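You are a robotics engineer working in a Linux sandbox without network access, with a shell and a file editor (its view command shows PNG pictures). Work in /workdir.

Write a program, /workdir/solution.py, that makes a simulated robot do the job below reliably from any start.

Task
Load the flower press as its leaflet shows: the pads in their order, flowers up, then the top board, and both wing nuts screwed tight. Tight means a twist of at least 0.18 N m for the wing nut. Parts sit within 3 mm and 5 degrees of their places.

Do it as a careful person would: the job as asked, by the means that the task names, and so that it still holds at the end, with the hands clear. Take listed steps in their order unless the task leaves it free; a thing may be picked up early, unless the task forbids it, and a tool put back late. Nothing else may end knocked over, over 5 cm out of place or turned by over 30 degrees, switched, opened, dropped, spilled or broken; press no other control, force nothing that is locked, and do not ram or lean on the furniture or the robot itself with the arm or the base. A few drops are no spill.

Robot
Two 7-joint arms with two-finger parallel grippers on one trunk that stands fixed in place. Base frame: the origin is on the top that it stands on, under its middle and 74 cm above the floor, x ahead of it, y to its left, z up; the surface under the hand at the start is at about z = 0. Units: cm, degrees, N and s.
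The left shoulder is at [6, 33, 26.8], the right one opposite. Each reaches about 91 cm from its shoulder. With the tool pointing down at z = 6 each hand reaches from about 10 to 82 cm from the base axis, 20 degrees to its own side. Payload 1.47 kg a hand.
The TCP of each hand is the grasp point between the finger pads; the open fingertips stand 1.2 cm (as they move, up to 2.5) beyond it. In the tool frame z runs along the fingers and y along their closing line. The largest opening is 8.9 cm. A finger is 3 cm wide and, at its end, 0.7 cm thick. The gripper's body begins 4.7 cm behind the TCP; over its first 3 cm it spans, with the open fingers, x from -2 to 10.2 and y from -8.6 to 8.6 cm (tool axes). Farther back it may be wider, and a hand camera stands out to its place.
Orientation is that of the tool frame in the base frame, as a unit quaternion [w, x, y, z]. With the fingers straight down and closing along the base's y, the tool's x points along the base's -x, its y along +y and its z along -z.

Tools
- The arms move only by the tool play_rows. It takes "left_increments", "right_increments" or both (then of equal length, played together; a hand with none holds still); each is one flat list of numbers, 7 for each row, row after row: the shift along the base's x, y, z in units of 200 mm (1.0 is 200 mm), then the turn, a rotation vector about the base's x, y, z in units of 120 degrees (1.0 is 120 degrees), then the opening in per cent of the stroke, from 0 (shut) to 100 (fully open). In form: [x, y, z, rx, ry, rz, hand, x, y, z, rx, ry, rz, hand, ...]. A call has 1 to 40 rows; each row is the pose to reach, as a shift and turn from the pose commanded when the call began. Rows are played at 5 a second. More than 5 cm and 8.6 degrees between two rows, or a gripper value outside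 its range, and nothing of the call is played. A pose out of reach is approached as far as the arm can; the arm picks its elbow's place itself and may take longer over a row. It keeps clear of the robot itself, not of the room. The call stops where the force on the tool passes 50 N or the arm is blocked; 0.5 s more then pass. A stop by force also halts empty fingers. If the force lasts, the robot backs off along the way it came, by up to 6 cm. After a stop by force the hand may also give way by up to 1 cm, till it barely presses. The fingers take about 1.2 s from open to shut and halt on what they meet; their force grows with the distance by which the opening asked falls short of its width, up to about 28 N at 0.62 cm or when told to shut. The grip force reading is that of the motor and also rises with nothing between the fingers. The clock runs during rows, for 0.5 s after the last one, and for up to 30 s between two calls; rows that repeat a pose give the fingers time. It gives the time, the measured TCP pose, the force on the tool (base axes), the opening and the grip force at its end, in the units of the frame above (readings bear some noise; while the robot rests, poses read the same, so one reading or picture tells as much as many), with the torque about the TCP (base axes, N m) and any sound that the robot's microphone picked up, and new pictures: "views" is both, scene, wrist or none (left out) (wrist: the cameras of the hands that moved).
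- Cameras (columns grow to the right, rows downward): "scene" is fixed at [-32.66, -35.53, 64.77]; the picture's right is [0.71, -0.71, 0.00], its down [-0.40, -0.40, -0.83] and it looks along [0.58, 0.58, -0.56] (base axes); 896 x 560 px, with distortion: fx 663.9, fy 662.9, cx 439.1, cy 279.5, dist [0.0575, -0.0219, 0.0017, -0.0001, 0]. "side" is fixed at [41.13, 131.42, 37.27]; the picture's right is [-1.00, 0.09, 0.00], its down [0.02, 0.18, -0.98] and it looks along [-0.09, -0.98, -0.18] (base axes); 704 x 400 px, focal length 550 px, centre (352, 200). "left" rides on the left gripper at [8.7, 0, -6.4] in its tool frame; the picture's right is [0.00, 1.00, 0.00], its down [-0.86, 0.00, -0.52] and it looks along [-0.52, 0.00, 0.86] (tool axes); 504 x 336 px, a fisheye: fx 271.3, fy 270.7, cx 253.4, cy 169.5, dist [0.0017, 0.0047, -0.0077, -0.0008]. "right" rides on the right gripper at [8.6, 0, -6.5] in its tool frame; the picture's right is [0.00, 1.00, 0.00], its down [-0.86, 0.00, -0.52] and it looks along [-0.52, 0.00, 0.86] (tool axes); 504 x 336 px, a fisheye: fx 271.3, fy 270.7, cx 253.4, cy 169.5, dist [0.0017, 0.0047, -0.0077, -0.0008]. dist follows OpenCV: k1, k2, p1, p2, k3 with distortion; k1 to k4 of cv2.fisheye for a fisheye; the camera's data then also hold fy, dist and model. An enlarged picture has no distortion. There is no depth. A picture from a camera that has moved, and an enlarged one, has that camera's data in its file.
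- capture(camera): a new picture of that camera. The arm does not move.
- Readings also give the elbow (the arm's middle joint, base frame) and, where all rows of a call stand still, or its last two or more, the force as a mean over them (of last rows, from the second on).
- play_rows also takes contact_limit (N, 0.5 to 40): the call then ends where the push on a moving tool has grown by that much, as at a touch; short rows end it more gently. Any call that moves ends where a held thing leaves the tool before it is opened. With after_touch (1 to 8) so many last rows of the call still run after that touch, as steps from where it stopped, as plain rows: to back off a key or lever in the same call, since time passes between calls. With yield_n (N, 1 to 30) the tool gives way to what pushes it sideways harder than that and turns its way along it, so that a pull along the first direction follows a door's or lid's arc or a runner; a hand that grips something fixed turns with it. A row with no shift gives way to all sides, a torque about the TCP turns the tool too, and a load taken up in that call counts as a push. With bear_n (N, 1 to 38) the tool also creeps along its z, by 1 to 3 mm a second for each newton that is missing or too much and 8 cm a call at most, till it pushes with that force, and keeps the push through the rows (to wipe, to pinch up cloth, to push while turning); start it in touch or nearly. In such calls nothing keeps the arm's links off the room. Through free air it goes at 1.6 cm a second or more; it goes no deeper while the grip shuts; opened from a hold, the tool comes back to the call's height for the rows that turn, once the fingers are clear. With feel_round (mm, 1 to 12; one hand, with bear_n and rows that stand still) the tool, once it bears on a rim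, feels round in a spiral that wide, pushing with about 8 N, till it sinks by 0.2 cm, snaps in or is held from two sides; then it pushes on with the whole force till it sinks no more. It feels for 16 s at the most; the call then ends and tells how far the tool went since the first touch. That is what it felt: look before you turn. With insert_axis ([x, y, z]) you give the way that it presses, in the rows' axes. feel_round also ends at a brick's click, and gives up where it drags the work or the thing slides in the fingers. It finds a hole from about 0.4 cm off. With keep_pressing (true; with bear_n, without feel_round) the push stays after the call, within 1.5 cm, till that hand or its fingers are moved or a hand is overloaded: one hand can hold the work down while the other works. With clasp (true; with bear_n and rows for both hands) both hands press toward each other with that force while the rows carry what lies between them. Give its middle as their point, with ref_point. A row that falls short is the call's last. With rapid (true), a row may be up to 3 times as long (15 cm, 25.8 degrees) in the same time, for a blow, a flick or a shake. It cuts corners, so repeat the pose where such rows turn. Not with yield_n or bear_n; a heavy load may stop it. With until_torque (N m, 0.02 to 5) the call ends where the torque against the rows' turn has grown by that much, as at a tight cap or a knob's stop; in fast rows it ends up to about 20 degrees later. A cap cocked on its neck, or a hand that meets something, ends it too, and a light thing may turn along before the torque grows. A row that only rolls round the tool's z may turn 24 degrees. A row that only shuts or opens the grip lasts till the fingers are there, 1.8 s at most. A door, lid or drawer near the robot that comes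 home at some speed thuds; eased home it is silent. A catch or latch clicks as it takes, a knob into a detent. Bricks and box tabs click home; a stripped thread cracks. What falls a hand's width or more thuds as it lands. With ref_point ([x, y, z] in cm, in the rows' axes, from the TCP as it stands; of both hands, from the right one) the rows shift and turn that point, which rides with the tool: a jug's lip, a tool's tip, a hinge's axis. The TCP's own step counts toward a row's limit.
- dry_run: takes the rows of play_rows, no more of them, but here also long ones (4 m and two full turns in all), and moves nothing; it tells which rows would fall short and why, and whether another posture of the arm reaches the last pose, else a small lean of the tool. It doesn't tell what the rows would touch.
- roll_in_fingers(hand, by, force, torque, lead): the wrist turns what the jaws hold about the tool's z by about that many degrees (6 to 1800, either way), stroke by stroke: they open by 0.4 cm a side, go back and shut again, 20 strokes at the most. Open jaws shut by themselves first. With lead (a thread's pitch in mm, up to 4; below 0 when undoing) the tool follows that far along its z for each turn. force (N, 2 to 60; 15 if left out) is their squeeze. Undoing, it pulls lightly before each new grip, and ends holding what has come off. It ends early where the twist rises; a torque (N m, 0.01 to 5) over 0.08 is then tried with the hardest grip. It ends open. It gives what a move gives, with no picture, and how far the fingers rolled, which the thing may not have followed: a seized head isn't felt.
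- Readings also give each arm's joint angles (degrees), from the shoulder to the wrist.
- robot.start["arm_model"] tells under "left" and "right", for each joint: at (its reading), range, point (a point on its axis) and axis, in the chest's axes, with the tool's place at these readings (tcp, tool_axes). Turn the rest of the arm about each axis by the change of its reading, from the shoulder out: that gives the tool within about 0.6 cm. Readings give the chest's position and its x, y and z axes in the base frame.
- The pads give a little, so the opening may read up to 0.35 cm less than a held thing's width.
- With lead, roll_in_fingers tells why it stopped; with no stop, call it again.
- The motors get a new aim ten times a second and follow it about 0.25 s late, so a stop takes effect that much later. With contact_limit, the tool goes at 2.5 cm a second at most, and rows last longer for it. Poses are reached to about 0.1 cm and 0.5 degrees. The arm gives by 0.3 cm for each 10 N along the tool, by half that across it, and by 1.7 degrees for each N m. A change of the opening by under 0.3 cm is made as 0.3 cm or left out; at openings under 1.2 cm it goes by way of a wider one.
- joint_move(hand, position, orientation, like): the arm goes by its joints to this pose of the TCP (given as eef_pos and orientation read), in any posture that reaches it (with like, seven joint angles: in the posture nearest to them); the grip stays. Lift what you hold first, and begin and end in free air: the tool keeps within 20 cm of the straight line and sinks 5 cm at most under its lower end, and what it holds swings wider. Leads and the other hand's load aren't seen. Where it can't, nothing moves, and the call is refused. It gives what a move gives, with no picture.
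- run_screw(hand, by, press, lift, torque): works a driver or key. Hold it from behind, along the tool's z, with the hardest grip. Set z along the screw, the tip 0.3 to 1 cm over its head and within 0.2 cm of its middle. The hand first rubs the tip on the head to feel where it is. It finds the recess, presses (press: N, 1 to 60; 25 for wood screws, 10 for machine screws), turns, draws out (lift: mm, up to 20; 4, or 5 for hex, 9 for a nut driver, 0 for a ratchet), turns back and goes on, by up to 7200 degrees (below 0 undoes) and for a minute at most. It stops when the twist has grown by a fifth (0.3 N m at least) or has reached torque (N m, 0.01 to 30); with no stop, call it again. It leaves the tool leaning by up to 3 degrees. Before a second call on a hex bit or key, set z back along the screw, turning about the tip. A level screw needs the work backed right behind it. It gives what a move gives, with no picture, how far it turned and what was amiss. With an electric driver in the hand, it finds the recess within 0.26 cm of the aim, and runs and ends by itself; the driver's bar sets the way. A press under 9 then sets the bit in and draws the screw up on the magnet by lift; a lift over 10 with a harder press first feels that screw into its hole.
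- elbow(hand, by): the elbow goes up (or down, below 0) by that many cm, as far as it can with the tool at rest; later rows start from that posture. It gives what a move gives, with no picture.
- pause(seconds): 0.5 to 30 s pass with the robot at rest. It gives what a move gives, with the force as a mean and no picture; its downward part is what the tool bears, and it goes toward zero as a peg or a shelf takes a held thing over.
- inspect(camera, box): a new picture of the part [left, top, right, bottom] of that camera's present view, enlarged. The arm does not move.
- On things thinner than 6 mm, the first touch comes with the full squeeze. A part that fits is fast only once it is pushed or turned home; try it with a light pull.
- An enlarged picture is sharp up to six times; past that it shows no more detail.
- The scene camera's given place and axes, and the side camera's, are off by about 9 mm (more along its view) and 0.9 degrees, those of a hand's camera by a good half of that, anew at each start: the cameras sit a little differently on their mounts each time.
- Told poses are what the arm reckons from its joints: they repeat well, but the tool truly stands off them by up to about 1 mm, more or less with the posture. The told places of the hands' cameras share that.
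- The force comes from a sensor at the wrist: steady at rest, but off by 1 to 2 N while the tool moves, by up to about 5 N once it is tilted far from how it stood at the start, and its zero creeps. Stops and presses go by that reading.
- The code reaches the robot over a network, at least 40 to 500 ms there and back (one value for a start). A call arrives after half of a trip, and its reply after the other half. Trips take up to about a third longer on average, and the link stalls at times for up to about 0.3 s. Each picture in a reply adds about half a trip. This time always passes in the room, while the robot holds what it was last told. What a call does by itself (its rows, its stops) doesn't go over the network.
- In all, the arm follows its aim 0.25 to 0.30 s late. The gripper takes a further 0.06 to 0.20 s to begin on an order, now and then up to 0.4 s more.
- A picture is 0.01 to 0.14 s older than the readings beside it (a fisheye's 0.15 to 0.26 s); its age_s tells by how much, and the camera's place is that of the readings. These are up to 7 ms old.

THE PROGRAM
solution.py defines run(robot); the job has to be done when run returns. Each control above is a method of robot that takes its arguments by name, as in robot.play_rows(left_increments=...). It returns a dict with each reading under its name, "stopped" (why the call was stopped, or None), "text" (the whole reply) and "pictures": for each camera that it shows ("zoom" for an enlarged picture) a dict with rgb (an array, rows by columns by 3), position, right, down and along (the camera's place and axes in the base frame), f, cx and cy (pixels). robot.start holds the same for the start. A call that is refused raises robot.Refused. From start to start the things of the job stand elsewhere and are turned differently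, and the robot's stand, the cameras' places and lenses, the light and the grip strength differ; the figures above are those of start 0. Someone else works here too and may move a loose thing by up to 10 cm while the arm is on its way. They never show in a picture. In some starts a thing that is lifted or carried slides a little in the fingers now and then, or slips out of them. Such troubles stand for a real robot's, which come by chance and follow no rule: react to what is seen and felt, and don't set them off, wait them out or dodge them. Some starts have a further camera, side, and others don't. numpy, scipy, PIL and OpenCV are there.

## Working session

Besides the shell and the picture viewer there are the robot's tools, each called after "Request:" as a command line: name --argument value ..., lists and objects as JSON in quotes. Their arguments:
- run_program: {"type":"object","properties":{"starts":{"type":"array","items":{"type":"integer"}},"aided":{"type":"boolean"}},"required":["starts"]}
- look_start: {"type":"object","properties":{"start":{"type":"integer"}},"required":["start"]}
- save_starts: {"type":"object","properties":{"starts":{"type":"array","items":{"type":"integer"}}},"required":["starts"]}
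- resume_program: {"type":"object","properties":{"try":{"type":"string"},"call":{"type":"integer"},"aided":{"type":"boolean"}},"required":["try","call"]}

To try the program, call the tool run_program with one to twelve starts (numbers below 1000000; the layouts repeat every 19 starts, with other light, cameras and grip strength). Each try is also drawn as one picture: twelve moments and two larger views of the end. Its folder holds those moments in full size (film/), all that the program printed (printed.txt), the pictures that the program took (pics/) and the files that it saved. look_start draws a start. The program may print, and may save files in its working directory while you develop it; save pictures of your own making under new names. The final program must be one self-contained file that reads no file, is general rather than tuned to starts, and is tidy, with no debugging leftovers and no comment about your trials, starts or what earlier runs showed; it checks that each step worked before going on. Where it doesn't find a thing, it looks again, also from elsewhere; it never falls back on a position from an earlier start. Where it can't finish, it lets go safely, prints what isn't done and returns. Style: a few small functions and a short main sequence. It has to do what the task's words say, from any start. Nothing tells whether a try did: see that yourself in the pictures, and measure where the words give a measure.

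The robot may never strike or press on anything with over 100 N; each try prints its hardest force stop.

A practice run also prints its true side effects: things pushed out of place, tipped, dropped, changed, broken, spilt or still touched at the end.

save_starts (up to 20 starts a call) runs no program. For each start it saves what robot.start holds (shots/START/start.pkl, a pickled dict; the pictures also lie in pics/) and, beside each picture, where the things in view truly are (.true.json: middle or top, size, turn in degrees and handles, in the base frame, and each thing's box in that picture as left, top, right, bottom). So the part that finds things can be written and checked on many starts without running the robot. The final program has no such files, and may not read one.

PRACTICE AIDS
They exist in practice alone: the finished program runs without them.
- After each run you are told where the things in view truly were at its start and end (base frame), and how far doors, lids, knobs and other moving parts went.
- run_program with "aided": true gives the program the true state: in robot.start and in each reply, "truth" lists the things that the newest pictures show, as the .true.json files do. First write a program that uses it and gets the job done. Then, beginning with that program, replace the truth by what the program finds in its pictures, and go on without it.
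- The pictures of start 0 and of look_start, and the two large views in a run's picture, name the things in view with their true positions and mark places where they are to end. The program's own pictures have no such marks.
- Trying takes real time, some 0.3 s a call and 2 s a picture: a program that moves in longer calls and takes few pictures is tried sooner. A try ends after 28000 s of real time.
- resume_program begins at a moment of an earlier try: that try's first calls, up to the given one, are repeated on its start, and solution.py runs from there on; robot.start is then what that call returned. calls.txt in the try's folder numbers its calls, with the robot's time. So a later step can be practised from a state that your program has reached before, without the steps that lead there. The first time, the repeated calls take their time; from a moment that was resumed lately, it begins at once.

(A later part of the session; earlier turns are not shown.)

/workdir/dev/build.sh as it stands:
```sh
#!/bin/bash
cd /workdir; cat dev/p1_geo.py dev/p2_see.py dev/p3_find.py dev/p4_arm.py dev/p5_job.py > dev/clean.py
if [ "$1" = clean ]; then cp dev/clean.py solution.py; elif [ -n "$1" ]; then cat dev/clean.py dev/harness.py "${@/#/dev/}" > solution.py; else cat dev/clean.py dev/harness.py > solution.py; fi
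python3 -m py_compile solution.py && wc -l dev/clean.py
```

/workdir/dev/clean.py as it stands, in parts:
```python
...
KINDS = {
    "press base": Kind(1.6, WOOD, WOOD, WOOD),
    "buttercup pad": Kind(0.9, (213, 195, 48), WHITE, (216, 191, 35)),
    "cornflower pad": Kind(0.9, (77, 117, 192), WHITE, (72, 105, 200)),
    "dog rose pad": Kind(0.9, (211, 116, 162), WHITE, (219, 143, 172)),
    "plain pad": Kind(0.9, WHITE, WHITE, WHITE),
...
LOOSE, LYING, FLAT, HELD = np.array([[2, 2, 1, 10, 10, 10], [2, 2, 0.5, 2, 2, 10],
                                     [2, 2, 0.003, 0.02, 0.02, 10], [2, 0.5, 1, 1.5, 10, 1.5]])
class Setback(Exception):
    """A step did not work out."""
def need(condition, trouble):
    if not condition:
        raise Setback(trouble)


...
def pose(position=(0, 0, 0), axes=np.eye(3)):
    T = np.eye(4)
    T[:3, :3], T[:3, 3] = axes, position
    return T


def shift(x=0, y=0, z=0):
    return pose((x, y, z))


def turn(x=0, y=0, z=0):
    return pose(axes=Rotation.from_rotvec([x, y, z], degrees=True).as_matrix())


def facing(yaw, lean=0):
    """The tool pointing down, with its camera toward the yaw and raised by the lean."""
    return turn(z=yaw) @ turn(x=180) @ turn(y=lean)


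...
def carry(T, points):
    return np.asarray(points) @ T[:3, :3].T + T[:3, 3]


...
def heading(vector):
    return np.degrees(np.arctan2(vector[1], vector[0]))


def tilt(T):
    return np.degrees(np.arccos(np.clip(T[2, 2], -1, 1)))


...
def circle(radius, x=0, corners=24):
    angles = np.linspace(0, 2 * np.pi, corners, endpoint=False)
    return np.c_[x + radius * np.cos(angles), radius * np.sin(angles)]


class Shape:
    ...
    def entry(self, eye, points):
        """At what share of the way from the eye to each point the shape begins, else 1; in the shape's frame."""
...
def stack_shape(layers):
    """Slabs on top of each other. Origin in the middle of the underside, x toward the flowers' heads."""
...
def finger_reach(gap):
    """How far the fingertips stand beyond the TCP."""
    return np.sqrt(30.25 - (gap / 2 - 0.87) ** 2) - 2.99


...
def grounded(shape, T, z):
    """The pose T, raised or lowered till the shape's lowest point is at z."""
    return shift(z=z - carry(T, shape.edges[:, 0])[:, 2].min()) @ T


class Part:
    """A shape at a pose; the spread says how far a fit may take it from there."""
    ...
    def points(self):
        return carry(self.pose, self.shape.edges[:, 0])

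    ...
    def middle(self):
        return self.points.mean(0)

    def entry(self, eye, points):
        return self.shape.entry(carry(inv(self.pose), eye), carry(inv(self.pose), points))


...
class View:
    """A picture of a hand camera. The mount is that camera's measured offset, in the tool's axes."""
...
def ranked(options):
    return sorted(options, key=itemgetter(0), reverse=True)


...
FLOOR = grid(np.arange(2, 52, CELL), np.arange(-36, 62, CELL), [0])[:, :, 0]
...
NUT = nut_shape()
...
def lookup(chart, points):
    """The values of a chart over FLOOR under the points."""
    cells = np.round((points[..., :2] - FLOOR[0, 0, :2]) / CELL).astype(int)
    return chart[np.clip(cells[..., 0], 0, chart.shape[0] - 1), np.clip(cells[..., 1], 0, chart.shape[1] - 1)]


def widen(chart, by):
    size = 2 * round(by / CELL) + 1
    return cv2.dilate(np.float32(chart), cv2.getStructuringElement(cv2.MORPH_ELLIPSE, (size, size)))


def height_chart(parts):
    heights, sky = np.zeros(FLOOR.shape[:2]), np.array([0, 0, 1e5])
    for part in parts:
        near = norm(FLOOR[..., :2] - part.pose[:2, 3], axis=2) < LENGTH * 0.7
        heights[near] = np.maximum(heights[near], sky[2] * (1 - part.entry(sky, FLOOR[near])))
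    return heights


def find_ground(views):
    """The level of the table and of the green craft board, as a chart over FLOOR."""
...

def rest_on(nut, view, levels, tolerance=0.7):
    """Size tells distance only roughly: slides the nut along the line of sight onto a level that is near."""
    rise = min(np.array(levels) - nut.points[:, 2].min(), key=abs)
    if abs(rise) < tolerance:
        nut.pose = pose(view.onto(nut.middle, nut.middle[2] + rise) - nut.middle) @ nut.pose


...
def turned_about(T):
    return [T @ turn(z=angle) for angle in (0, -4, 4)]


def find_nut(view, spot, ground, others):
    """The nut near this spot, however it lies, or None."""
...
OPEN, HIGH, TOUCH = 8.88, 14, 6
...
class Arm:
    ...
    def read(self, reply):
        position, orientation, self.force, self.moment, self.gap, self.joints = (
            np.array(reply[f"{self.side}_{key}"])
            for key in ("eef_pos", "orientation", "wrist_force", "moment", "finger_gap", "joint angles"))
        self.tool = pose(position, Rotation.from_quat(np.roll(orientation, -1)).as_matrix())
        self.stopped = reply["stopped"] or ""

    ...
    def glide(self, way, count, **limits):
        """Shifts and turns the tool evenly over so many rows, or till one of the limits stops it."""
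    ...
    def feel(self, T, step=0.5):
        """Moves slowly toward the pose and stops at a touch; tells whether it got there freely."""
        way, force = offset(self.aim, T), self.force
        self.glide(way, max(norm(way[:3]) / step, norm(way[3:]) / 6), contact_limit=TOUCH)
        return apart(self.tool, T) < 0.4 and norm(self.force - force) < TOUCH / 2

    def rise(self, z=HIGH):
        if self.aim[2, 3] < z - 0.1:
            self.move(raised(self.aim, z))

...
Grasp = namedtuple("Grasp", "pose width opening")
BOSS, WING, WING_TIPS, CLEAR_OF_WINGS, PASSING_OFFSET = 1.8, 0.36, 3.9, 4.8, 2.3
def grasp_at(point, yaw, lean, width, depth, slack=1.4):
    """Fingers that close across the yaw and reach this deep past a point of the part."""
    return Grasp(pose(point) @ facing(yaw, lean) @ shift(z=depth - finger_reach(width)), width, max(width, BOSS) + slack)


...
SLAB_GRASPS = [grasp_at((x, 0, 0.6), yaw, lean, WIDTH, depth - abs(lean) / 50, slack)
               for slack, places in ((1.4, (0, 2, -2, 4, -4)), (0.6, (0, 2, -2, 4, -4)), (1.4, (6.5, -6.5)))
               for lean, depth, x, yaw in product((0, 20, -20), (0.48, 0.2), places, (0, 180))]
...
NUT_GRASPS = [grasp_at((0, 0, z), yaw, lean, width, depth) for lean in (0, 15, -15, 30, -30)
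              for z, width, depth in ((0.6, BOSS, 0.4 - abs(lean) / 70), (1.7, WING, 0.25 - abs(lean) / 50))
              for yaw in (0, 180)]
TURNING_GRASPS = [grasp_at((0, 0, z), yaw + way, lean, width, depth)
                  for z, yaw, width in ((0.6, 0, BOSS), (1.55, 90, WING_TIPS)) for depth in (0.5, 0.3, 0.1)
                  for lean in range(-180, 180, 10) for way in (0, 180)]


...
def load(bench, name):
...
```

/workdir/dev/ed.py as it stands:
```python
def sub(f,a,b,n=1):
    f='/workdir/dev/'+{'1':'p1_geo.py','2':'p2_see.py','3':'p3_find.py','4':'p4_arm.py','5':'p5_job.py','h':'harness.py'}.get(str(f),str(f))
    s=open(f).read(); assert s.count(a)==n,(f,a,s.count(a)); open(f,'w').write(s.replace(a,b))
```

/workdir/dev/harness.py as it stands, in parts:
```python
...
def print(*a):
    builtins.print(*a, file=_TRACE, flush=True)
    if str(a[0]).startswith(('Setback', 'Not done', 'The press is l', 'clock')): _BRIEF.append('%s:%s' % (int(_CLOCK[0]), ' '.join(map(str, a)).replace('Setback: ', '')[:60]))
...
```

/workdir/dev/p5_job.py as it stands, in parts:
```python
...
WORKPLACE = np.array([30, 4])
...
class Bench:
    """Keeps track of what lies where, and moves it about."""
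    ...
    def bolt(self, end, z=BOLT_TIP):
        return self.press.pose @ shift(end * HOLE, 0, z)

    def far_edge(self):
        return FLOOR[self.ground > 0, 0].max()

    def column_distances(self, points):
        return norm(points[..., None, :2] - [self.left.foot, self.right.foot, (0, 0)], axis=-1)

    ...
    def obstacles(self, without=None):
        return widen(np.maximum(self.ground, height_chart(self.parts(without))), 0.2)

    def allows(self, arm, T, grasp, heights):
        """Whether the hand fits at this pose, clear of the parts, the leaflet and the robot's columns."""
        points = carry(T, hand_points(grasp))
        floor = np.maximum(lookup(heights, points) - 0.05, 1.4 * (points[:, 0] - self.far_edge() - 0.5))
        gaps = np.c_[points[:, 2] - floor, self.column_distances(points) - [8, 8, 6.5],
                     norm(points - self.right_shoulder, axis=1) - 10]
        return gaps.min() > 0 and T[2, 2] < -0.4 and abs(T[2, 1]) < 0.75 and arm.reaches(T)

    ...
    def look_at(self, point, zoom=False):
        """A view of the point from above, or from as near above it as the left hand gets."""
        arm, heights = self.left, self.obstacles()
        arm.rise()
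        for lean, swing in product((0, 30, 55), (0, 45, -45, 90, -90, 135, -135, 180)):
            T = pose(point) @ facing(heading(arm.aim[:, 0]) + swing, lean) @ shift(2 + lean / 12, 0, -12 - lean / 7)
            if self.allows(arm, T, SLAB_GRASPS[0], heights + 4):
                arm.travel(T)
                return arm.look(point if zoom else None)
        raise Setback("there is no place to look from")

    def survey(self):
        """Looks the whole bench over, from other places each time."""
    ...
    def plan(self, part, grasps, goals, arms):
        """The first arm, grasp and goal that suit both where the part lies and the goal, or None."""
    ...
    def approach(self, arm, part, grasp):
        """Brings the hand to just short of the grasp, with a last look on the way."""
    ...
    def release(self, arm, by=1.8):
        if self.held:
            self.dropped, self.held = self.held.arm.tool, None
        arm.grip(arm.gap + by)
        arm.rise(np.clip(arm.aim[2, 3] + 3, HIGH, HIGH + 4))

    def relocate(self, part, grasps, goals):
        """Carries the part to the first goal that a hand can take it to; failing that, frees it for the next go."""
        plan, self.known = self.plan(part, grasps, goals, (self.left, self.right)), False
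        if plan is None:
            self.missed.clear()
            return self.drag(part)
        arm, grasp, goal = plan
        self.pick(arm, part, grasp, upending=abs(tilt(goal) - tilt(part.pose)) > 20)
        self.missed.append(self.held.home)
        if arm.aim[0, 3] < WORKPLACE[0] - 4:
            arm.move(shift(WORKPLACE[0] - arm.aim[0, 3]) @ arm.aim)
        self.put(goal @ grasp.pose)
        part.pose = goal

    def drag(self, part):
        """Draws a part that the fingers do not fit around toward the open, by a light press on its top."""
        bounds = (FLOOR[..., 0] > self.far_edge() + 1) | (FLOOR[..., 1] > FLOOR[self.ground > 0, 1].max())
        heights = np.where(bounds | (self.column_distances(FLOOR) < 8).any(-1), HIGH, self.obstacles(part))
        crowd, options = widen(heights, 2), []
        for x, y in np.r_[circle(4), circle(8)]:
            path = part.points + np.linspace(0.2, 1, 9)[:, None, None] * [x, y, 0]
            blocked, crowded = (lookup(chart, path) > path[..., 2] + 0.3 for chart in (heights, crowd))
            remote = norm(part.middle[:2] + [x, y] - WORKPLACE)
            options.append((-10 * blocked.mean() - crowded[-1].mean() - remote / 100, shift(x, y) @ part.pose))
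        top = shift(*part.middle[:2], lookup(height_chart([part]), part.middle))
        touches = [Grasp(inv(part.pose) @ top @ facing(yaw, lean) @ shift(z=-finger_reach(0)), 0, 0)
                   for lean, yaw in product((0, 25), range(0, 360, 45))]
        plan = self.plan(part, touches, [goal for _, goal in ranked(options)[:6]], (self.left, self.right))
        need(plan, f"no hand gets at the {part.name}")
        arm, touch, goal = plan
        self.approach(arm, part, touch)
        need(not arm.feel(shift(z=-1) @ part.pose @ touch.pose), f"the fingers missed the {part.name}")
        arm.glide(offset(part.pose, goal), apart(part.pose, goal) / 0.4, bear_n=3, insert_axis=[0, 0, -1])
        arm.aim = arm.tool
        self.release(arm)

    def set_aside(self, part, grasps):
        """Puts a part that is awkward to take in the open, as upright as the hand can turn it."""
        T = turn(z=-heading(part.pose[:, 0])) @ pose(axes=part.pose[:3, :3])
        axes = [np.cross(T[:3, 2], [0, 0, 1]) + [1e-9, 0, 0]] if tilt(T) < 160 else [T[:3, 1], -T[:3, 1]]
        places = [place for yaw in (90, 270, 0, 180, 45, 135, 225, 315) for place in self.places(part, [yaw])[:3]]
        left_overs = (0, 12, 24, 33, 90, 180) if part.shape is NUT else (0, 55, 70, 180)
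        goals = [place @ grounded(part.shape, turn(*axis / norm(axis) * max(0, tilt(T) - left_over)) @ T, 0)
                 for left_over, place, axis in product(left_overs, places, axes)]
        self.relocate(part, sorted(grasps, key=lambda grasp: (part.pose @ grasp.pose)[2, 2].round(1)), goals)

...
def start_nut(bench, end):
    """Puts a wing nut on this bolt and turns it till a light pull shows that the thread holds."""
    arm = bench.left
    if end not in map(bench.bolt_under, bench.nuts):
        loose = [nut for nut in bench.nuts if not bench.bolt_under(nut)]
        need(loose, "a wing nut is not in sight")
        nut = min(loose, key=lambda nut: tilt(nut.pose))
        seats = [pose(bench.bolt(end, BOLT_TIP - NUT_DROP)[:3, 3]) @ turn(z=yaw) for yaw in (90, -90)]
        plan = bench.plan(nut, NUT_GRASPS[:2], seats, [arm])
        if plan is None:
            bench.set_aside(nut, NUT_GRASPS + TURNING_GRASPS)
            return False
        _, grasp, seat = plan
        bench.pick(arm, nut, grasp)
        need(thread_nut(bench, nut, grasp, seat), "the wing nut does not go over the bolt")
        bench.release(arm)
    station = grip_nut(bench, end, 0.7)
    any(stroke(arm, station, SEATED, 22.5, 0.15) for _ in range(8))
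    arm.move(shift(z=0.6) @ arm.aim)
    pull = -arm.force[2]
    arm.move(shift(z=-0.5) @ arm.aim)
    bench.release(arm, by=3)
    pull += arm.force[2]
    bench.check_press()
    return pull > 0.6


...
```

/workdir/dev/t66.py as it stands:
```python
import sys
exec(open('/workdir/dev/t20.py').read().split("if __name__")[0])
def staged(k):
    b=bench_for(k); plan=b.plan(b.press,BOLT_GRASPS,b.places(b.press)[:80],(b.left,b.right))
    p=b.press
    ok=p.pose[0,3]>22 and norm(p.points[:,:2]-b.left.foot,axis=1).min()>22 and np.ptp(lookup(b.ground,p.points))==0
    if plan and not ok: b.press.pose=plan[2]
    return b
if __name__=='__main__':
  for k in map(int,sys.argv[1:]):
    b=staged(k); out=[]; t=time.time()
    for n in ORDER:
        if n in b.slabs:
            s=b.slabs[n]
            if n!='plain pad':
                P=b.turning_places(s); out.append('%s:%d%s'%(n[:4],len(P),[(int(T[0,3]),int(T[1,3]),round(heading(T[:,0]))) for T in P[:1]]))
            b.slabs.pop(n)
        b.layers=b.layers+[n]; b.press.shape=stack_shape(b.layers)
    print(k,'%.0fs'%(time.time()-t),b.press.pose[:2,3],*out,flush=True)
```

```bash
cd /workdir/dev; cat t20.py; cat xlib.py 2>/dev/null | head -30; python3 - <<'E'
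import re,glob
for f in sorted(glob.glob('../runs/0[345]*/trace.txt')):
    s=open(f).read()
    m=[l for l in s.split('\n') if ' plan ' in l and 'w0.0' in l]
    if m: print(f.split('/')[2], [l.split('] ')[1][:14]+' '+l.split('goal')[1] for l in m])
E
```

```text
import pickle,json,glob,time,sys
exec(open('/workdir/dev/clean.py').read()); np.set_printoptions(precision=1,suppress=True,linewidth=200)
class R:
    class Refused(Exception): pass
def bench_for(k):
    r=R(); r.start=pickle.load(open(f'/workdir/shots/{k}/start.pkl','rb')); b=Bench(r); th={}; nuts=[]
    for f in glob.glob(f'/workdir/shots/{k}/pics/*.true.json'):
        for t in json.load(open(f))['things']:
            if t['name']=='wing nut':
                if all(t['centre']!=n['centre'] for n in nuts): nuts.append(t)
            else: th[t['name']]=t
    m=th['craft board']; l=carry(inv(pose(m['centre'])@turn(z=m['yaw'])),FLOOR); b.ground=((abs(l[...,0])<22.5)&(abs(l[...,1])<14.75))*.8
    def P(t,h):
        o=[pose(t['centre'])@turn(z=t['yaw'])@turn(*np.array(a)*t['tilt'])@shift(z=-h) for a in((1,0,0),(-1,0,0),(0,1,0),(0,-1,0))]
        g=grid([-9,-4,0,4,9],[-2.8,2.8],[0]).reshape(-1,3) if h!=1.1 else np.c_[circle(.9),np.zeros(24)]
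        return min(o,key=lambda T:abs((carry(T,g)[:,2]-lookup(b.ground,carry(T,g))).min()))
    b.press=Part('press',SLABS[BASE],P(th[BASE],4)); b.slabs={n:Part(n,SLABS[n],P(th[n],KINDS[n].thickness/2)) for n in ORDER if n in th}
    b.nuts=[Part('wing nut',NUT,P(t,1.1)) for t in nuts]
    return b
def show(p,plan): return '%s:'%p.name[:4]+('NONE' if plan is None else '%s%s'%(plan[0].side[0],twist(plan[1].pose@turn(x=180)@turn(z=180*(plan[1].pose[0,0]<0)))[[0,2,4]] ))
if __name__=='__main__':
  b=bench_for(0)
  for a in(b.left,b.right): T=a.forward(a.resting)[0]; print(T[:3,3],T[:3,2],a.forward(a.joints)[0][:3,3]-a.tool[:3,3])
  for k in range(19):
    b=bench_for(k); t=time.time(); plan=b.plan(b.press,BOLT_GRASPS,b.places(b.press)[:80],(b.left,b.right)); out=[show(b.press,plan)]
    if plan: b.press.pose=plan[2]@turn(z=180*(plan[2][0,0]<0)); out.append('to %s y%d'%(plan[2][:3,3],heading(plan[2][:,0])))
    for n in ORDER:
        if n in b.slabs: s=b.slabs.pop(n); p=b.plan(s,SLAB_GRASPS,[b.press.pose@shift(z=stack_height(b.layers))],[b.left]); out.append(show(s,p).replace('l[0.  2.3 0. ]','ok'))
        b.layers=b.layers+[n]; b.press.shape=stack_shape(b.layers)
    for n in b.nuts: out.append(show(n,b.plan(n,NUT_GRASPS[:2],[pose(b.bolt(1,7.25)[:3,3])@turn(z=y) for y in(90,-90)],[b.left]))+str(n.middle))
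    print(k,'%.1fs'%(time.time()-t),*out)
import numpy as np, pickle, time, cv2
from scipy.spatial.transform import Rotation as Rot
SH={'left':np.array([6.,33.]),'right':np.array([6.,-33.])}
def down(yaw):
    c,s=np.cos(np.radians(yaw)),np.sin(np.radians(yaw))
    return np.array([[c,s,0],[s,-c,0],[0,0,-1.]])
def rot(axis,deg): 
    axis=np.array(axis,float); return Rot.from_rotvec(axis/np.linalg.norm(axis)*np.radians(deg)).as_matrix()
def wrap(a): return (a+180)%360-180
def yaw_of(R):
    y=R[:,1]; return np.degrees(np.arctan2(y[0],-y[1]))
class X:
    def __init__(s,robot):
        s.robot=robot; s.r=dict(robot.start); s.grip={h:min(100,s.r[h+'_finger_gap']/8.88*100) if s.r[h+'_finger_force']<5 else 0 for h in SH}; s.log=[]; s.cmd={h:s.pose(h) for h in SH}; np.set_printoptions(precision=3,suppress=True)
    def call(s,name,**k):
        r=getattr(s.robot,name)(**k); s.r.update({a:b for a,b in r.items()}); return r
    def pose(s,h):
        q=s.r[h+'_orientation']; return np.array(s.r[h+'_eef_pos']),Rot.from_quat(q[1:]+q[:1]).as_matrix()
    def say(s,h,tag=''):
        p,R=s.pose(h); r=s.r
        print(tag,'t',r['clock'],'p',p,'yaw %.1f'%yaw_of(R),'z',R[:,2].round(3),'F',r[h+'_wrist_force'],'M',r[h+'_moment'],'gap',r[h+'_finger_gap'],r[h+'_finger_force'],'J',r[h+'_joint angles'],'STOP' if r['stopped'] else '')
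        ex=[l for l in r['text'].split('\n') if not l.startswith(('left_','right_','clock','chest')) and 'joints allow' not in l]
        if ex: print('    ',[e[:260] for e in ex])
    def move(s,h,p=None,R=None,grip=None,step=4.5,ang=8.0,hold=0,spin=None,**k):
        p0,R0=s.cmd[h]
        p=p0 if p is None else np.array(p,float); R=R0 if R is None else R
        if grip is not None: s.grip[h]=grip
        dy=wrap(yaw_of(R)-yaw_of(R0))
        az=lambda q:np.degrees(np.arctan2(*(q[:2]-SH[h])[::-1]))
        rel=s.r[h+'_joint angles'][6]*(1 if h=='left' else -1)-wrap(az(p)-az(p0))
031_start60 ['top board left  [ 32.12 -16.2    7.58] y5 t58', 'top board left  [ 32.12 -16.11   7.53] y5 t57', 'top board left  [ 32.08 -16.13   7.62] y5 t58', 'top board left  [ 32.07 -16.14   7.6 ] y5 t57', 'top board left  [ 32.07 -16.05   7.57] y5 t55', 'top board left  [ 32.03 -16.21   7.8 ] y4 t80']
032_start60 ['top board left  [ 29.79 -33.     3.99] y5 t5', 'top board left  [ 30.04 -17.21   4.61] y5 t14', 'top board left  [ 30.11 -17.24   4.65] y5 t14', 'top board left  [ 30.09 -17.29   4.67] y5 t14', 'top board left  [ 30.01 -17.23   4.66] y5 t13', 'top board left  [ 32.11 -17.06   4.63] y5 t14', 'top board left  [ 30.12 -17.43   4.68] y5 t15', 'top board left  [ 30.05 -17.25   4.61] y5 t14', 'top board left  [ 30.   -17.22   4.64] y5 t14', 'top board left  [ 29.99 -17.24   4.66] y5 t14']
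035_start57 ['top board left  [ 33.81 -17.03   0.09] y-60 t1']
043_start57 ['top board left  [ 32.54 -16.24   2.86] y116 t90']
044_start83 ['wing nut left   [27.9   6.23  1.72] y94 t93']
044_start84 ['plain pad left  [24.2  -4.51  0.74] y12 t5', 'plain pad left  [18.5  -5.82  0.03] y14 t1']
044_start88 ['cornflower pad  [ 29.38 -10.64   0.88] y2 t179']
046_start88 ['cornflower pad  [ 29.4  -10.65   0.87] y2 t179']
047_start80 ['plain pad left  [25.95 -2.95  0.01] y37 t1', 'plain pad left  [22.7  -5.87  0.02] y37 t0']
047_start99 ['buttercup pad   [31.44 23.18  0.87] y0 t0']
053_start109 ['wing nut left   [12.1   8.98  0.59] y-7 t43', 'wing nut left   [11.72  8.25  0.73] y-64 t95', 'wing nut left   [28.33  2.27  1.72] y95 t93']
```

```bash
cd /workdir/dev; cat > t80.py <<'E'
exec(open('/workdir/dev/t66.py').read().split("if __name__=='__main__'")[0])
from scipy.spatial import ConvexHull
pts=NUT.edges[:,0]; H=ConvexHull(np.round(pts,3)); com=np.array([0,0,0.78])
b=staged(0); b.slabs={}; b.layers=list(KINDS); b.press.shape=stack_shape(b.layers); print(b.press.pose[:3,3])
for name,R in [('side r%d'%r,turn(y=r)@turn(x=90)) for r in (0,5,10,15,20,25)]+[('t%d'%t,turn(x=t)) for t in (100,110,124,180)]+[('wing43',turn(y=43))]:
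    out=[]
    for yaw in range(0,360,45):
        n=Part('wing nut',NUT,grounded(NUT,shift(30,15)@turn(z=yaw)@R,0.8)); b.nuts=[n]; h=b.obstacles(n)
        out.append(sum(b.allows(b.left,n.pose@g.pose,g,h) for g in NUT_GRASPS+TURNING_GRASPS))
    print(name,out,n.middle[2]-.8)
E
python3 t80.py; grep -h "wing n \[" ../runs/053_start109/trace.txt | grep -v " t[0-9] " | cut -c1-140 | head -20
```

```text
[ 28. -23.   0.]
side r0 [np.int64(30), np.int64(9), np.int64(18), np.int64(30), np.int64(30), np.int64(9), np.int64(18), np.int64(30)] 0.8800000000000032
side r5 [np.int64(18), np.int64(9), np.int64(11), np.int64(18), np.int64(12), np.int64(6), np.int64(18), np.int64(18)] 0.8766513343207358
side r10 [np.int64(8), np.int64(8), np.int64(3), np.int64(2), np.int64(2), np.int64(3), np.int64(8), np.int64(8)] 0.8766513343207369
side r15 [np.int64(2), np.int64(2), np.int64(1), np.int64(0), np.int64(0), np.int64(2), np.int64(2), np.int64(2)] 0.8800000000000021
side r20 [np.int64(0), np.int64(0), np.int64(0), np.int64(0), np.int64(0), np.int64(0), np.int64(0), np.int64(0)] 0.8766513343207363
side r25 [np.int64(0), np.int64(0), np.int64(0), np.int64(0), np.int64(0), np.int64(0), np.int64(0), np.int64(0)] 0.9510131034952258
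t100 [np.int64(26), np.int64(8), np.int64(16), np.int64(26), np.int64(26), np.int64(8), np.int64(16), np.int64(26)] 0.8977211919468275
t110 [np.int64(18), np.int64(6), np.int64(12), np.int64(18), np.int64(18), np.int64(6), np.int64(12), np.int64(18)] 0.9031582161780032
t124 [np.int64(12), np.int64(3), np.int64(10), np.int64(12), np.int64(12), np.int64(5), np.int64(10), np.int64(12)] 0.8896859396268129
t180 [np.int64(49), np.int64(72), np.int64(75), np.int64(33), np.int64(49), np.int64(72), np.int64(75), np.int64(33)] 1.3440697674418558
wing43 [np.int64(36), np.int64(50), np.int64(49), np.int64(12), np.int64(23), np.int64(49), np.int64(50), np.int64(15)] 1.1866671992391935
42.3 find_nut [1.4s] [14.  12.4  1.3] -> wing n [13.71 12.52  1.4 ] y-178 t36 err [ 0.21  0.12 -0.  ] y1.1 t38
      wing n [13.71 12.52  1.4 ] y-178 t36 err [ 0.21  0.12 -0.  ] y1.1 t38
126.1 find_nut [1.6s] [13.8 12.2  1.3] -> wing n [13.39 12.23  1.39] y173 t43 err [-0.01  0.03 -0.01] y0.9 t44
      wing n [13.39 12.23  1.39] y173 t43 err [-0.01  0.03 -0.01] y0.9 t44
180.9 find_nut [1.3s] [13.8 12.2  1.3] -> wing n [13.43 12.26  1.39] y172 t44 err [ 0.03  0.06 -0.01] y-0.4 t44
      wing n [13.43 12.26  1.39] y172 t44 err [ 0.03  0.06 -0.01] y-0.4 t44
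431.1 find_nut [1.3s] [13.8 12.2  1.3] -> wing n [13.37 12.26  1.4 ] y-7 t43 err [-0.03  0.06 -0.  ] y0.7 t44
      wing n [13.37 12.26  1.4 ] y-7 t43 err [-0.03  0.06 -0.  ] y0.7 t44
545.9 look_again [0.1s] wing n [13.45 12.2   2.19] y-8 t44 err [ 0.05 -0.    0.79] y0.3 t44
607.3 find_nut [1.4s] [13.4 11.   1.3] -> wing n [12.7  11.3   0.63] y-64 t95 err [-0.1   0.2  -0.27] y0.1 t90
      wing n [12.7  11.3   0.63] y-64 t95 err [-0.1   0.2  -0.27] y0.1 t90
617.0 look_again [0.2s] wing n [12.96 11.19  0.87] y-63 t94 err [ 0.16  0.09 -0.03] y0.9 t90
682.8 find_nut [1.3s] [10.4  8.6  1.3] -> wing n [9.61 8.58 0.88] y-63 t91 err [ 0.01 -0.22 -0.02] y-1.5 t90
      wing n [9.61 8.58 0.88] y-63 t91 err [ 0.01 -0.22 -0.02] y-1.5 t90
774.8 find_nut [1.2s] [31.2  9.8  1.3] -> wing n [31.49 10.11  1.67] y95 t93 err [-0.01  0.11 -0.03] y0.7 t90
      wing n [31.49 10.11  1.67] y95 t93 err [-0.01  0.11 -0.03] y0.7 t90
783.5 look_again [0.1s] wing n [31.45  9.82  1.67] y94 t93 err [-0.05 -0.18 -0.03] y-0.2 t90
845.9 find_nut [1.1s] [31.2 10.8  1.3] -> wing n [31.46 10.53  1.68] y94 t91 err [ 0.06  0.03 -0.02] y0.8 t90
      wing n [31.46 10.53  1.68] y94 t91 err [ 0.06  0.03 -0.02] y0.8 t90
854.0 look_again [0.1s] wing n [31.49 10.31  1.75] y93 t86 err [ 0.09 -0.19  0.05] y-0.1 t90
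```

```bash
cd /workdir/dev; grep -n "pic .*look" ../runs/053_start109/trace.txt | awk '$3>600 && $3<612'; grep "close_on<pick<relocate" ../runs/053_start109/trace.txt | cut -c1-150; cat lg.py | head -20; cat > t81.py <<'E'
import pickle
exec(open('/workdir/dev/clean.py').read()); np.set_printoptions(precision=2,suppress=True,linewidth=200)
L=pickle.load(open('/workdir/runs/053_start109/log.pkl','rb'))
V=lambda e:View(e['pic'],e['tool'],e['gap'],e['mount'])
i=[k for k,e in enumerate(L) if 606<e['clock']<608][0]
tour=[V(e) for e in L[:i] if e['tag']=='look<survey'][-5:]; g=find_ground(tour)
n=find_nut(V(L[i]),np.array([13.4,11,1.3]),g,[]); print(n.pose,n.points[:,2].min(),set(lookup(g,n.points)))
E
python3 t81.py
```

```text
384:   . 602.1 pic 59 look<look_at<find_nuts<survey
387:   . 607.3 pic 60 look<look_at<find_nuts<survey
   . 62.5 l grip<close_on<pick<relocate [18.65 21.93  6.27] yaw 181 lean 30 F [0.2 0.7 0.4] Mz 0.05 gap 0.76 J [  25  -18    1  166   15   60 -164]  
   . 356.1 l grip<close_on<pick<relocate [13.59  6.03  4.22] yaw 136 lean 12 F [ 0.5 -0.2  0.2] Mz 0.01 gap 0.36 J [  71   -6    0  158    8   39 -159
   . 708.3 r grip<close_on<pick<relocate [8.94 8.86 2.97] yaw 27 lean 13 F [-0.2  1.1  1.4] Mz -0.01 gap 3.84 J [ 88  18   1 129 -10  44  70]  
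   . 861.3 l grip<close_on<pick<relocate [31.76 10.8   3.82] yaw 3 lean 14 F [-1.3  1.2  6.1] Mz 0.02 gap 3.84 J [ 44  -4   0 163  38  10  10]  
   . 1049.7 l grip<close_on<pick<relocate [30.71 -9.49  5.38] yaw 40 lean 0 F [-1.2  2.7  1.1] Mz 0.04 gap 5.60 J [ 60  20   0 123   0  38  99]  
import sys, pickle, glob
sys.path.insert(0,'/workdir/dev')
from clean import *
import clean
from PIL import Image
np.set_printoptions(precision=2, suppress=True, linewidth=220)
def load_log(run):
    L=pickle.load(open(glob.glob('/workdir/runs/%s*/log.pkl'%run)[0],'rb'))
    for e in L: e['view']=View(e['pic'],e['tool'],e['gap'],e['mount'])
    return L
def draw(view,parts,scale=2,others=()):
    im=cv2.resize(np.uint8(view.lens['rgb']),None,fx=scale,fy=scale,interpolation=cv2.INTER_CUBIC)
    for p in parts:
        pts,_=p.shape.outline(p.pose,view.eye); W=carry(p.pose,pts); W=W[view.shows(W,[o for o in parts if o is not p])]
        for u,v in view.project(W): cv2.circle(im,(int(round((u+.5)*scale-.5)),int(round((v+.5)*scale-.5))),1,(255,0,255),-1)
    return im
def save(ims,path,cols=3):
    h=max(i.shape[0] for i in ims); w=max(i.shape[1] for i in ims); rows=-(-len(ims)//cols)
    M=np.zeros((rows*h,cols*w,3),np.uint8)
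    for k,i in enumerate(ims): M[k//cols*h:k//cols*h+i.shape[0],k%cols*w:k%cols*w+i.shape[1]]=i
[[ 0.34  0.17 -0.92 13.72]
 [-0.7  -0.61 -0.38 11.72]
 [-0.63  0.78 -0.09  0.73]
 [ 0.    0.    0.    1.  ]] -0.7151271891362183 {np.float64(0.0)}
```

```bash
cd /workdir/dev; python3 - <<'E'
from ed import sub
sub(3, '''def rest_on(nut, view, levels, tolerance=0.7):
    """Size tells distance only roughly: slides the nut along the line of sight onto a level that is near."""
''', '''def lies_on_side(nut):
    return abs(tilt(nut.pose) - 90) < 17


def rest_on(nut, view, levels, tolerance=1):
    """Size tells distance only roughly: slides the nut along the line of sight onto a level that is near."""
    if lies_on_side(nut):  # it rolls freely from wing to wing, so it is taken as midway
        nut.pose = pose(nut.pose[:3, 3]) @ turn(z=heading(nut.pose[:, 2]) + 90) @ turn(x=90)
''')
sub(3, "for angle in (0, -4, 4)]", "for angle in (0, -4, 4, -16, 16)]")
sub(4, '''                  for lean in range(-180, 180, 10) for way in (0, 180)]''', '''                  for lean in range(-180, 180, 10) for way in (0, 180)]
TIP_GRASPS = [grasp_at((0, 0, 1.55), yaw, lean, WING_TIPS - 0.2, 0.76) for yaw, lean in product((90, -90), repeat=2)]''')
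sub(5, '''        arm, heights = self.left, self.obstacles()
        arm.rise()
        for lean, swing in product((0, 30, 55), (0, 45, -45, 90, -90, 135, -135, 180)):
            T = pose(point) @ facing(heading(arm.aim[:, 0]) + swing, lean) @ shift(2 + lean / 12, 0, -12 - lean / 7)
            if self.allows(arm, T, SLAB_GRASPS[0], heights + 4):
''', '''        arm, heights = self.left, self.obstacles()
        arm.rise()
        poses = [pose(point) @ facing(heading(arm.aim[:, 0]) + swing, lean) @ shift(2 + lean / 12, 0, -12 - lean / 7)
                 for lean, swing in product((0, 30, 55), (0, 45, -45, 90, -90, 135, -135, 180))]
        if zoom:
            around = point + np.c_[circle(1.2), np.zeros(24)]
            poses.sort(key=lambda T: (self.press.entry((T @ arm.camera.told)[:3, 3], around) < 1).sum() // 4)
        for T in poses:
            if self.allows(arm, T, SLAB_GRASPS[0], heights + 4):
''')
sub(5, '''            return self.drag(part)
''', '''            return self.push(part) if part.shape is NUT else self.drag(part)
''')
s=open('p5_job.py').read()
a=s.index('    def drag(self, part):'); b=s.index('    def set_aside(self')
s=s[:a]+'''    def ways_out(self, part, room):
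        """The best few shifts that would take the part to where it has this much room about it."""
        bounds = (FLOOR[..., 0] > self.far_edge() + 1) | (FLOOR[..., 1] > FLOOR[self.ground > 0, 1].max())
        heights = np.where(bounds | (self.column_distances(FLOOR) < 8).any(-1), HIGH, self.obstacles(part))
        crowd, options = widen(heights, room), []
        for way in np.c_[np.r_[circle(2 * room), circle(4 * room)], np.zeros(48)]:
            path = part.points + np.linspace(0.2, 1, 9)[:, None, None] * way
            blocked, crowded = (lookup(chart, path) > path[..., 2] + 0.3 for chart in (heights, crowd))
            remote = norm((part.middle + way)[:2] - WORKPLACE)
            options.append((-10 * blocked.mean() - crowded[-1].mean() - remote / 100, way))
        return [way for _, way in ranked(options)[:10]]

    def reach_for(self, part, sweeps):
        """Brings shut fingers over the first sweep (fingertips' pose, way) that is clear all along."""
        heights = self.obstacles(part)
        for arm, (tips, way) in product((self.left, self.right), sweeps):
            T = tips @ shift(z=-finger_reach(0))
            touch = Grasp(inv(part.pose) @ T, 0, 0)
            if all(self.allows(arm, pose(share * way) @ T, touch, heights) for share in np.linspace(0, 1, 12)):
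                self.approach(arm, part, touch)
                return arm, part.pose @ touch.pose, way
        raise Setback(f"no hand gets at the {part.name}")

    def drag(self, slab):
        """Draws a slab that the fingers do not fit around toward the open, by a light press on its top."""
        top = shift(*slab.middle[:2], lookup(height_chart([slab]), slab.middle))
        arm, T, way = self.reach_for(slab, [(top @ facing(yaw, lean), way) for way, lean, yaw in
                                            product(self.ways_out(slab, 2), (0, 25), range(0, 360, 45))])
        need(not arm.feel(shift(z=-1) @ T), f"the fingers missed the {slab.name}")
        arm.glide(np.r_[way, 0, 0, 0], norm(way) / 0.4, bear_n=3, insert_axis=[0, 0, -1])
        arm.aim = arm.tool
        self.release(arm)

    def push(self, nut):
        """Pushes a nut that the fingers do not fit around toward the open, with the back of a finger."""
        levels, sweeps = widen(self.ground, 2) + 0.25, []
        for way, aside, lean, yaw in product(self.ways_out(nut, 4), (0, 1), (0, 25), (90, -90)):
            x, y, _ = spot = nut.middle - 3.3 * way / norm(way)
            tips = shift(x, y, lookup(levels, spot) + lean / 40) @ turn(z=heading(way) + yaw) @ shift(aside)
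            sweeps.append((tips @ facing(0, lean), way))
        arm, T, way = self.reach_for(nut, sweeps)
        need(arm.feel(T), "the hand met something beside the wing nut")
        arm.feel(pose(way) @ T)
        self.release(arm)

'''+s[b:]
open('p5_job.py','w').write(s)
sub(5, "            bench.set_aside(nut, NUT_GRASPS + TURNING_GRASPS)", "            bench.set_aside(nut, TIP_GRASPS if lies_on_side(nut) else NUT_GRASPS + TURNING_GRASPS)")
E
./build.sh; awk 'length>122' p?_*.py
cat > t82.py <<'E'
# Monte Carlo of dropped nuts, with ideal execution
exec(open('/workdir/dev/t66.py').read().split("if __name__=='__main__'")[0])
class Done(Exception): pass
def settle_nut(b,n,T):
    t=tilt(T)
    if t<36: R=turn(z=heading(T[:,0]))
    else: R=pose(axes=T[:3,:3])
    n.pose=grounded(NUT,shift(*T[:2,3])@R,0); n.pose=grounded(NUT,n.pose,lookup(b.ground,n.points).max())
def rel(self,part,grasps,goals):
    p=self.plan(part,grasps,goals,(self.left,self.right))
    if p is None: return self.push(part)
    self.log.append('%s%d'%(p[0].side[0],tilt(p[2]))); settle_nut(self,part,p[2])
Bench.relocate=rel
old=Bench.reach_for
def rf(self,part,sweeps):
    arm,T,way=old(self,part,sweeps); self.log.append('push%s%d'%(arm.side[0],norm(way))); settle_nut(self,part,pose(way*(1-1/norm(way)))@part.pose); raise Done
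Bench.reach_for=rf; Bench.approach=lambda *a:None
def pk(self,*a,**k): self.log.append('OK'); raise StopIteration
Bench.pick=pk
rng=np.random.default_rng(int(sys.argv[1])); N=int(sys.argv[2]); bad=0; tot=0
for k in map(int,sys.argv[3:]):
    b=staged(k); b.slabs={}; b.layers=list(KINDS); b.press.shape=stack_shape(b.layers); b.press.spread=FLAT
    if b.press.pose[0,0]<0: b.press.pose=b.press.pose@turn(z=180)
    for i in range(N):
        first=Part('wing nut',NUT,b.bolt(-1,6.6)@turn(z=rng.uniform(0,180)))
        while True:
            kind=rng.choice(['up','side','side','side','wing','t124']); R=dict(up=turn(),side=turn(x=90),wing=turn(y=43),t124=turn(x=124))[kind]
            x,y=rng.uniform(-14,14),rng.uniform(-8,8); p=carry(b.press.pose,[x,y,0]); n=Part('wing nut',NUT,shift()); settle_nut(b,n,pose(p)@turn(z=rng.uniform(0,360))@R)
            if lookup(height_chart([b.press]),n.points).max()==0 and np.ptp(lookup(b.ground,n.points))==0: break
        b.nuts=[first,n]; b.log=[]; b.missed=[]; t=time.time()
        for _ in range(6):
            try: start_nut(b,1)
            except Done: pass
            except StopIteration: break
            except Setback as e: b.log.append('NOHAND'); break
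        ok=b.log[-1]=='OK'; bad+=not ok; tot+=1
        print(k,b.press.pose[:2,3],'y%d'%heading(b.press.pose[:,0]),kind,'%.1f %.1f'%(x,y),*b.log,'%.0fs'%(time.time()-t),'' if ok else '<<<<<< %s'%n.middle,flush=True)
print(bad,'of',tot)
E
(python3 t82.py 1 6 0 1 2 3 4 5 6 7 8 > o1.txt 2>&1 & python3 t82.py 2 6 9 10 11 12 13 14 15 16 17 18 > o2.txt 2>&1; wait); tail -n 70 o1.txt o2.txt
```

```text
1336 dev/clean.py
==> o1.txt <==
0 [ 28. -23.] y-59 wing -10.0 7.2 l0 OK 2s 
0 [ 28. -23.] y-59 up 12.9 3.6 l0 OK 3s 
0 [ 28. -23.] y-59 t124 -9.5 7.5 l90 l24 OK 4s 
0 [ 28. -23.] y-59 side -12.9 0.5 l23 OK 1s 
0 [ 28. -23.] y-59 t124 -9.9 5.1 pushl8 l90 l24 OK 6s 
0 [ 28. -23.] y-59 wing -8.6 4.8 l0 OK 1s 
Traceback (most recent call last):
  File "/workdir/dev/t82.py", line 22, in <module>
    b=staged(k); b.slabs={}; b.layers=list(KINDS); b.press.shape=stack_shape(b.layers); b.press.spread=FLAT
  File "<string>", line 4, in staged
  File "<string>", line 6, in bench_for
TypeError: 'numpy.ndarray' object is not callable

==> o2.txt <==
9 [ 34. -21.] y0 up 8.8 -6.5 l0 OK 2s 
9 [ 34. -21.] y0 side -8.7 -7.1 pushl16 pushl7 l24 OK 4s 
9 [ 34. -21.] y0 side -9.8 -1.1 pushl16 l24 OK 3s 
9 [ 34. -21.] y0 side 3.7 7.5 l24 OK 2s 
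9 [ 34. -21.] y0 side 5.4 -6.3 l24 OK 1s 
9 [ 34. -21.] y0 side -12.9 3.2 pushl8 l24 OK 3s 
Traceback (most recent call last):
  File "/workdir/dev/t82.py", line 22, in <module>
    b=staged(k); b.slabs={}; b.layers=list(KINDS); b.press.shape=stack_shape(b.layers); b.press.spread=FLAT
  File "<string>", line 4, in staged
  File "<string>", line 6, in bench_for
TypeError: 'numpy.ndarray' object is not callable
```

```bash
cd /workdir/dev; sed -i 's/; R=dict(up/; RR=dict(up/; s/rng.uniform(0,360))@R)/rng.uniform(0,360))@RR)/' t82.py; (timeout 560 python3 t82.py 1 8 0 1 2 3 4 5 6 7 8 > o1.txt 2>&1 & timeout 560 python3 t82.py 2 8 9 10 11 12 13 14 15 16 17 18 > o2.txt 2>&1; wait); cat o1.txt o2.txt | grep "push\|<<\| of " | cut -c1-120; cat o1.txt o2.txt | wc -l
```

```text
0 [ 28. -23.] y-59 t124 -9.9 5.1 pushl8 l90 l24 OK 6s 
0 [ 28. -23.] y-59 side 10.1 6.0 pushl16 l24 OK 2s 
1 [ 32. -16.] y0 side 13.0 -5.6 pushl8 l24 OK 3s 
1 [ 32. -16.] y0 side 9.2 6.2 pushl16 l24 OK 3s 
1 [ 32. -16.] y0 wing -8.1 5.3 pushl8 l0 OK 4s 
1 [ 32. -16.] y0 side -3.3 3.6 NOHAND 1s <<<<<< [ 28.  -11.9   0.9]
1 [ 32. -16.] y0 side -6.8 -6.8 pushl8 l24 OK 3s 
1 [ 32. -16.] y0 t124 -3.7 -6.2 pushl8 l90 l24 OK 5s 
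2 [ 32. -24.] y0 side -0.3 -4.6 NOHAND 1s <<<<<< [ 32.3 -29.1   0.9]
2 [ 32. -24.] y0 side -5.7 4.3 NOHAND 1s <<<<<< [ 26.1 -18.9   0.9]
2 [ 32. -24.] y0 wing 13.0 -1.6 NOHAND 2s <<<<<< [ 44.9 -25.    1.2]
2 [ 32. -24.] y0 wing 6.5 -5.0 NOHAND 2s <<<<<< [ 38.1 -28.6   1.2]
2 [ 32. -24.] y0 side -2.9 7.1 pushl8 l23 OK 3s 
2 [ 32. -24.] y0 side 13.2 -3.4 NOHAND 1s <<<<<< [ 44.4 -27.4   0.9]
2 [ 32. -24.] y0 side -8.1 6.5 pushl8 l24 OK 3s 
3 [ 26. -22.] y-30 side -6.7 5.6 pushl8 l89 l24 OK 4s 
3 [ 26. -22.] y-30 t124 1.1 4.4 pushl16 l90 l24 OK 5s 
3 [ 26. -22.] y-30 t124 -13.1 -5.0 NOHAND 2s <<<<<< [ 11.6 -19.5   0.9]
3 [ 26. -22.] y-30 up -9.1 -4.9 NOHAND 2s <<<<<< [ 15.6 -21.7   0.8]
4 [ 32. -12.] y0 side 12.3 -7.6 pushl8 l24 OK 3s 
4 [ 32. -12.] y0 t124 -11.4 1.6 pushl8 l90 l24 OK 5s 
4 [ 32. -12.] y0 wing -11.3 3.9 pushl8 l0 OK 4s 
4 [ 32. -12.] y0 side -13.4 -6.7 pushl16 l24 OK 3s 
4 [ 32. -12.] y0 side -1.0 6.2 pushl8 l24 OK 3s 
4 [ 32. -12.] y0 side -12.3 -6.5 pushl16 l23 OK 3s 
5 [ 34. -21.] y0 wing -4.5 -5.9 pushl8 l0 OK 4s 
5 [ 34. -21.] y0 side 11.6 2.7 NOHAND 1s <<<<<< [ 44.9 -18.    0.9]
5 [ 34. -21.] y0 up -4.2 4.1 NOHAND 2s <<<<<< [ 29.8 -16.9   0.8]
5 [ 34. -21.] y0 side 9.4 -7.1 NOHAND 1s <<<<<< [ 44.  -27.5   0.9]
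6 [ 30. -14.] y0 t124 -12.5 -4.6 pushl7 l90 l24 OK 6s 
6 [ 30. -14.] y0 side -8.0 4.5 pushl8 l24 OK 3s 
6 [ 30. -14.] y0 side -13.0 5.3 pushl8 pushl7 l24 OK 4s 
6 [ 30. -14.] y0 wing -2.0 -6.0 pushl8 l0 OK 4s 
7 [ 32. -23.] y-30 side -4.0 7.1 pushl8 l24 OK 3s 
7 [ 32. -23.] y-30 side -7.0 -6.4 pushl16 pushl8 pushl8 l23 OK 5s 
7 [ 32. -23.] y-30 wing 12.5 7.4 NOHAND 2s <<<<<< [ 46.2 -23.3   1.2]
7 [ 32. -23.] y-30 t124 3.2 -7.4 pushl16 pushl15 l90 l24 OK 7s 
7 [ 32. -23.] y-30 side 13.8 3.6 NOHAND 1s <<<<<< [ 45.1 -27.3   0.9]
7 [ 32. -23.] y-30 wing 0.9 -5.5 pushl16 l0 OK 4s 
7 [ 32. -23.] y-30 side -0.8 4.8 pushl16 l24 OK 3s 
8 [ 30. -11.] y0 wing 10.0 -4.5 pushl16 l0 OK 4s 
8 [ 30. -11.] y0 side -3.0 -3.4 NOHAND 2s <<<<<< [ 26.9 -15.2   0.9]
8 [ 30. -11.] y0 wing 8.5 6.2 pushl8 l0 OK 4s 
8 [ 30. -11.] y0 up -2.3 -3.8 NOHAND 2s <<<<<< [ 27.7 -14.8   0.8]
15 of 72
9 [ 34. -21.] y0 side -8.7 -7.1 pushl16 pushl7 l24 OK 4s 
9 [ 34. -21.] y0 side -9.8 -1.1 pushl16 l24 OK 3s 
9 [ 34. -21.] y0 side -12.9 3.2 pushl8 l24 OK 3s 
9 [ 34. -21.] y0 t124 0.2 7.4 pushl8 l90 l24 OK 6s 
10 [ 32. -16.] y0 side -13.6 -3.3 pushl16 l24 OK 3s 
10 [ 32. -16.] y0 side -9.9 -4.6 pushl15 l23 OK 2s 
10 [ 32. -16.] y0 side -12.3 -4.7 pushl16 l89 l24 OK 4s 
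10 [ 32. -16.] y0 t124 -12.2 -5.0 l90 pushl8 l24 OK 4s 
10 [ 32. -16.] y0 t124 10.3 4.7 pushl16 l90 pushl8 l24 OK 7s 
11 [ 34. -24.] y30 t124 3.2 -6.6 NOHAND 2s <<<<<< [ 40.8 -28.1   0.9]
11 [ 34. -24.] y30 side 13.1 -7.3 NOHAND 1s <<<<<< [ 48.4 -24.4   0.9]
11 [ 34. -24.] y30 side -11.0 -7.9 pushl8 pushl8 pushl8 pushl8 pushl8 pushl8 11s <<<<<< [ 28.  -37.1   0.9]
11 [ 34. -24.] y30 side -10.7 7.5 pushl16 l24 OK 3s 
11 [ 34. -24.] y30 side 13.2 -3.7 NOHAND 1s <<<<<< [ 48.1 -20.6   0.9]
12 [ 34. -17.] y0 side 4.2 7.2 pushl8 pushl8 l24 OK 4s 
12 [ 34. -17.] y0 side 10.7 -6.2 NOHAND 1s <<<<<< [ 45.5 -23.5   0.9]
12 [ 34. -17.] y0 wing 9.2 7.4 NOHAND 2s <<<<<< [43.8 -9.5  1.2]
12 [ 34. -17.] y0 wing 11.4 -3.7 NOHAND 2s <<<<<< [ 45.3 -21.2   1.2]
12 [ 34. -17.] y0 wing -11.9 3.9 pushl8 l0 OK 4s 
12 [ 34. -17.] y0 side -0.4 6.3 pushl16 l24 OK 3s 
12 [ 34. -17.] y0 side 13.2 -2.5 NOHAND 1s <<<<<< [ 46.5 -19.1   0.9]
13 [ 26. -17.] y-59 t124 -7.5 -7.0 pushl8 l90 l24 OK 5s 
13 [ 26. -17.] y-59 t124 12.1 -2.3 pushl16 l90 l24 OK 6s 
13 [ 26. -17.] y-59 side 6.5 -7.1 pushl16 pushl16 l23 OK 4s 
13 [ 26. -17.] y-59 side -8.9 3.8 pushl8 l24 OK 3s 
14 [ 34. -14.] y0 side -4.2 5.6 NOHAND 2s <<<<<< [30.  -9.2  0.9]
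14 [ 34. -14.] y0 side -5.5 7.1 pushl8 l89 pushl8 l24 OK 5s 
14 [ 34. -14.] y0 side -1.0 -4.2 pushl16 pushl15 l24 OK 4s 
14 [ 34. -14.] y0 side 7.7 -5.9 NOHAND 2s <<<<<< [ 41.  -20.2   0.9]
14 [ 34. -14.] y0 wing -12.4 -0.4 pushl15 l0 OK 4s 
14 [ 34. -14.] y0 side 9.7 2.5 NOHAND 1s <<<<<< [ 44.5 -11.6   0.9]
15 [ 32. -14.] y0 side -3.7 6.2 pushl8 l23 OK 3s 
15 [ 32. -14.] y0 wing -12.5 0.7 pushl16 l0 OK 3s 
15 [ 32. -14.] y0 side 3.3 -5.9 pushl8 l24 OK 3s 
15 [ 32. -14.] y0 t124 -7.8 4.9 NOHAND 2s <<<<<< [24.1 -9.8  0.9]
15 [ 32. -14.] y0 side -3.5 7.8 pushl7 l24 OK 3s 
15 [ 32. -14.] y0 side -13.7 -4.9 pushl16 l23 OK 2s 
16 [ 30. -20.] y-30 side 1.3 7.2 pushl8 l89 l23 OK 4s 
16 [ 30. -20.] y-30 side -13.3 -6.6 pushl7 pushl7 pushl8 l24 OK 5s 
16 [ 30. -20.] y-30 side -1.3 5.6 pushl16 pushl16 l23 OK 4s 
17 [ 32. -12.] y0 wing -13.0 -1.2 pushl16 l0 OK 3s 
17 [ 32. -12.] y0 t124 -6.2 4.9 NOHAND 2s <<<<<< [26.3 -6.6  0.9]
17 [ 32. -12.] y0 side 11.9 0.2 pushl15 l24 OK 2s 
17 [ 32. -12.] y0 wing 5.8 4.3 NOHAND 1s <<<<<< [37.3 -7.8  1.2]
18 [ 34. -23.] y0 side 13.2 -6.5 NOHAND 1s <<<<<< [ 47.5 -28.7   0.9]
18 [ 34. -23.] y0 side -10.0 -0.7 pushl16 l24 OK 2s 
18 [ 34. -23.] y0 side -13.2 -0.7 NOHAND 1s <<<<<< [ 21.4 -23.1   0.9]
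18 [ 34. -23.] y0 up 0.6 -5.4 NOHAND 2s <<<<<< [ 34.6 -28.4   0.8]
17 of 80
154
```

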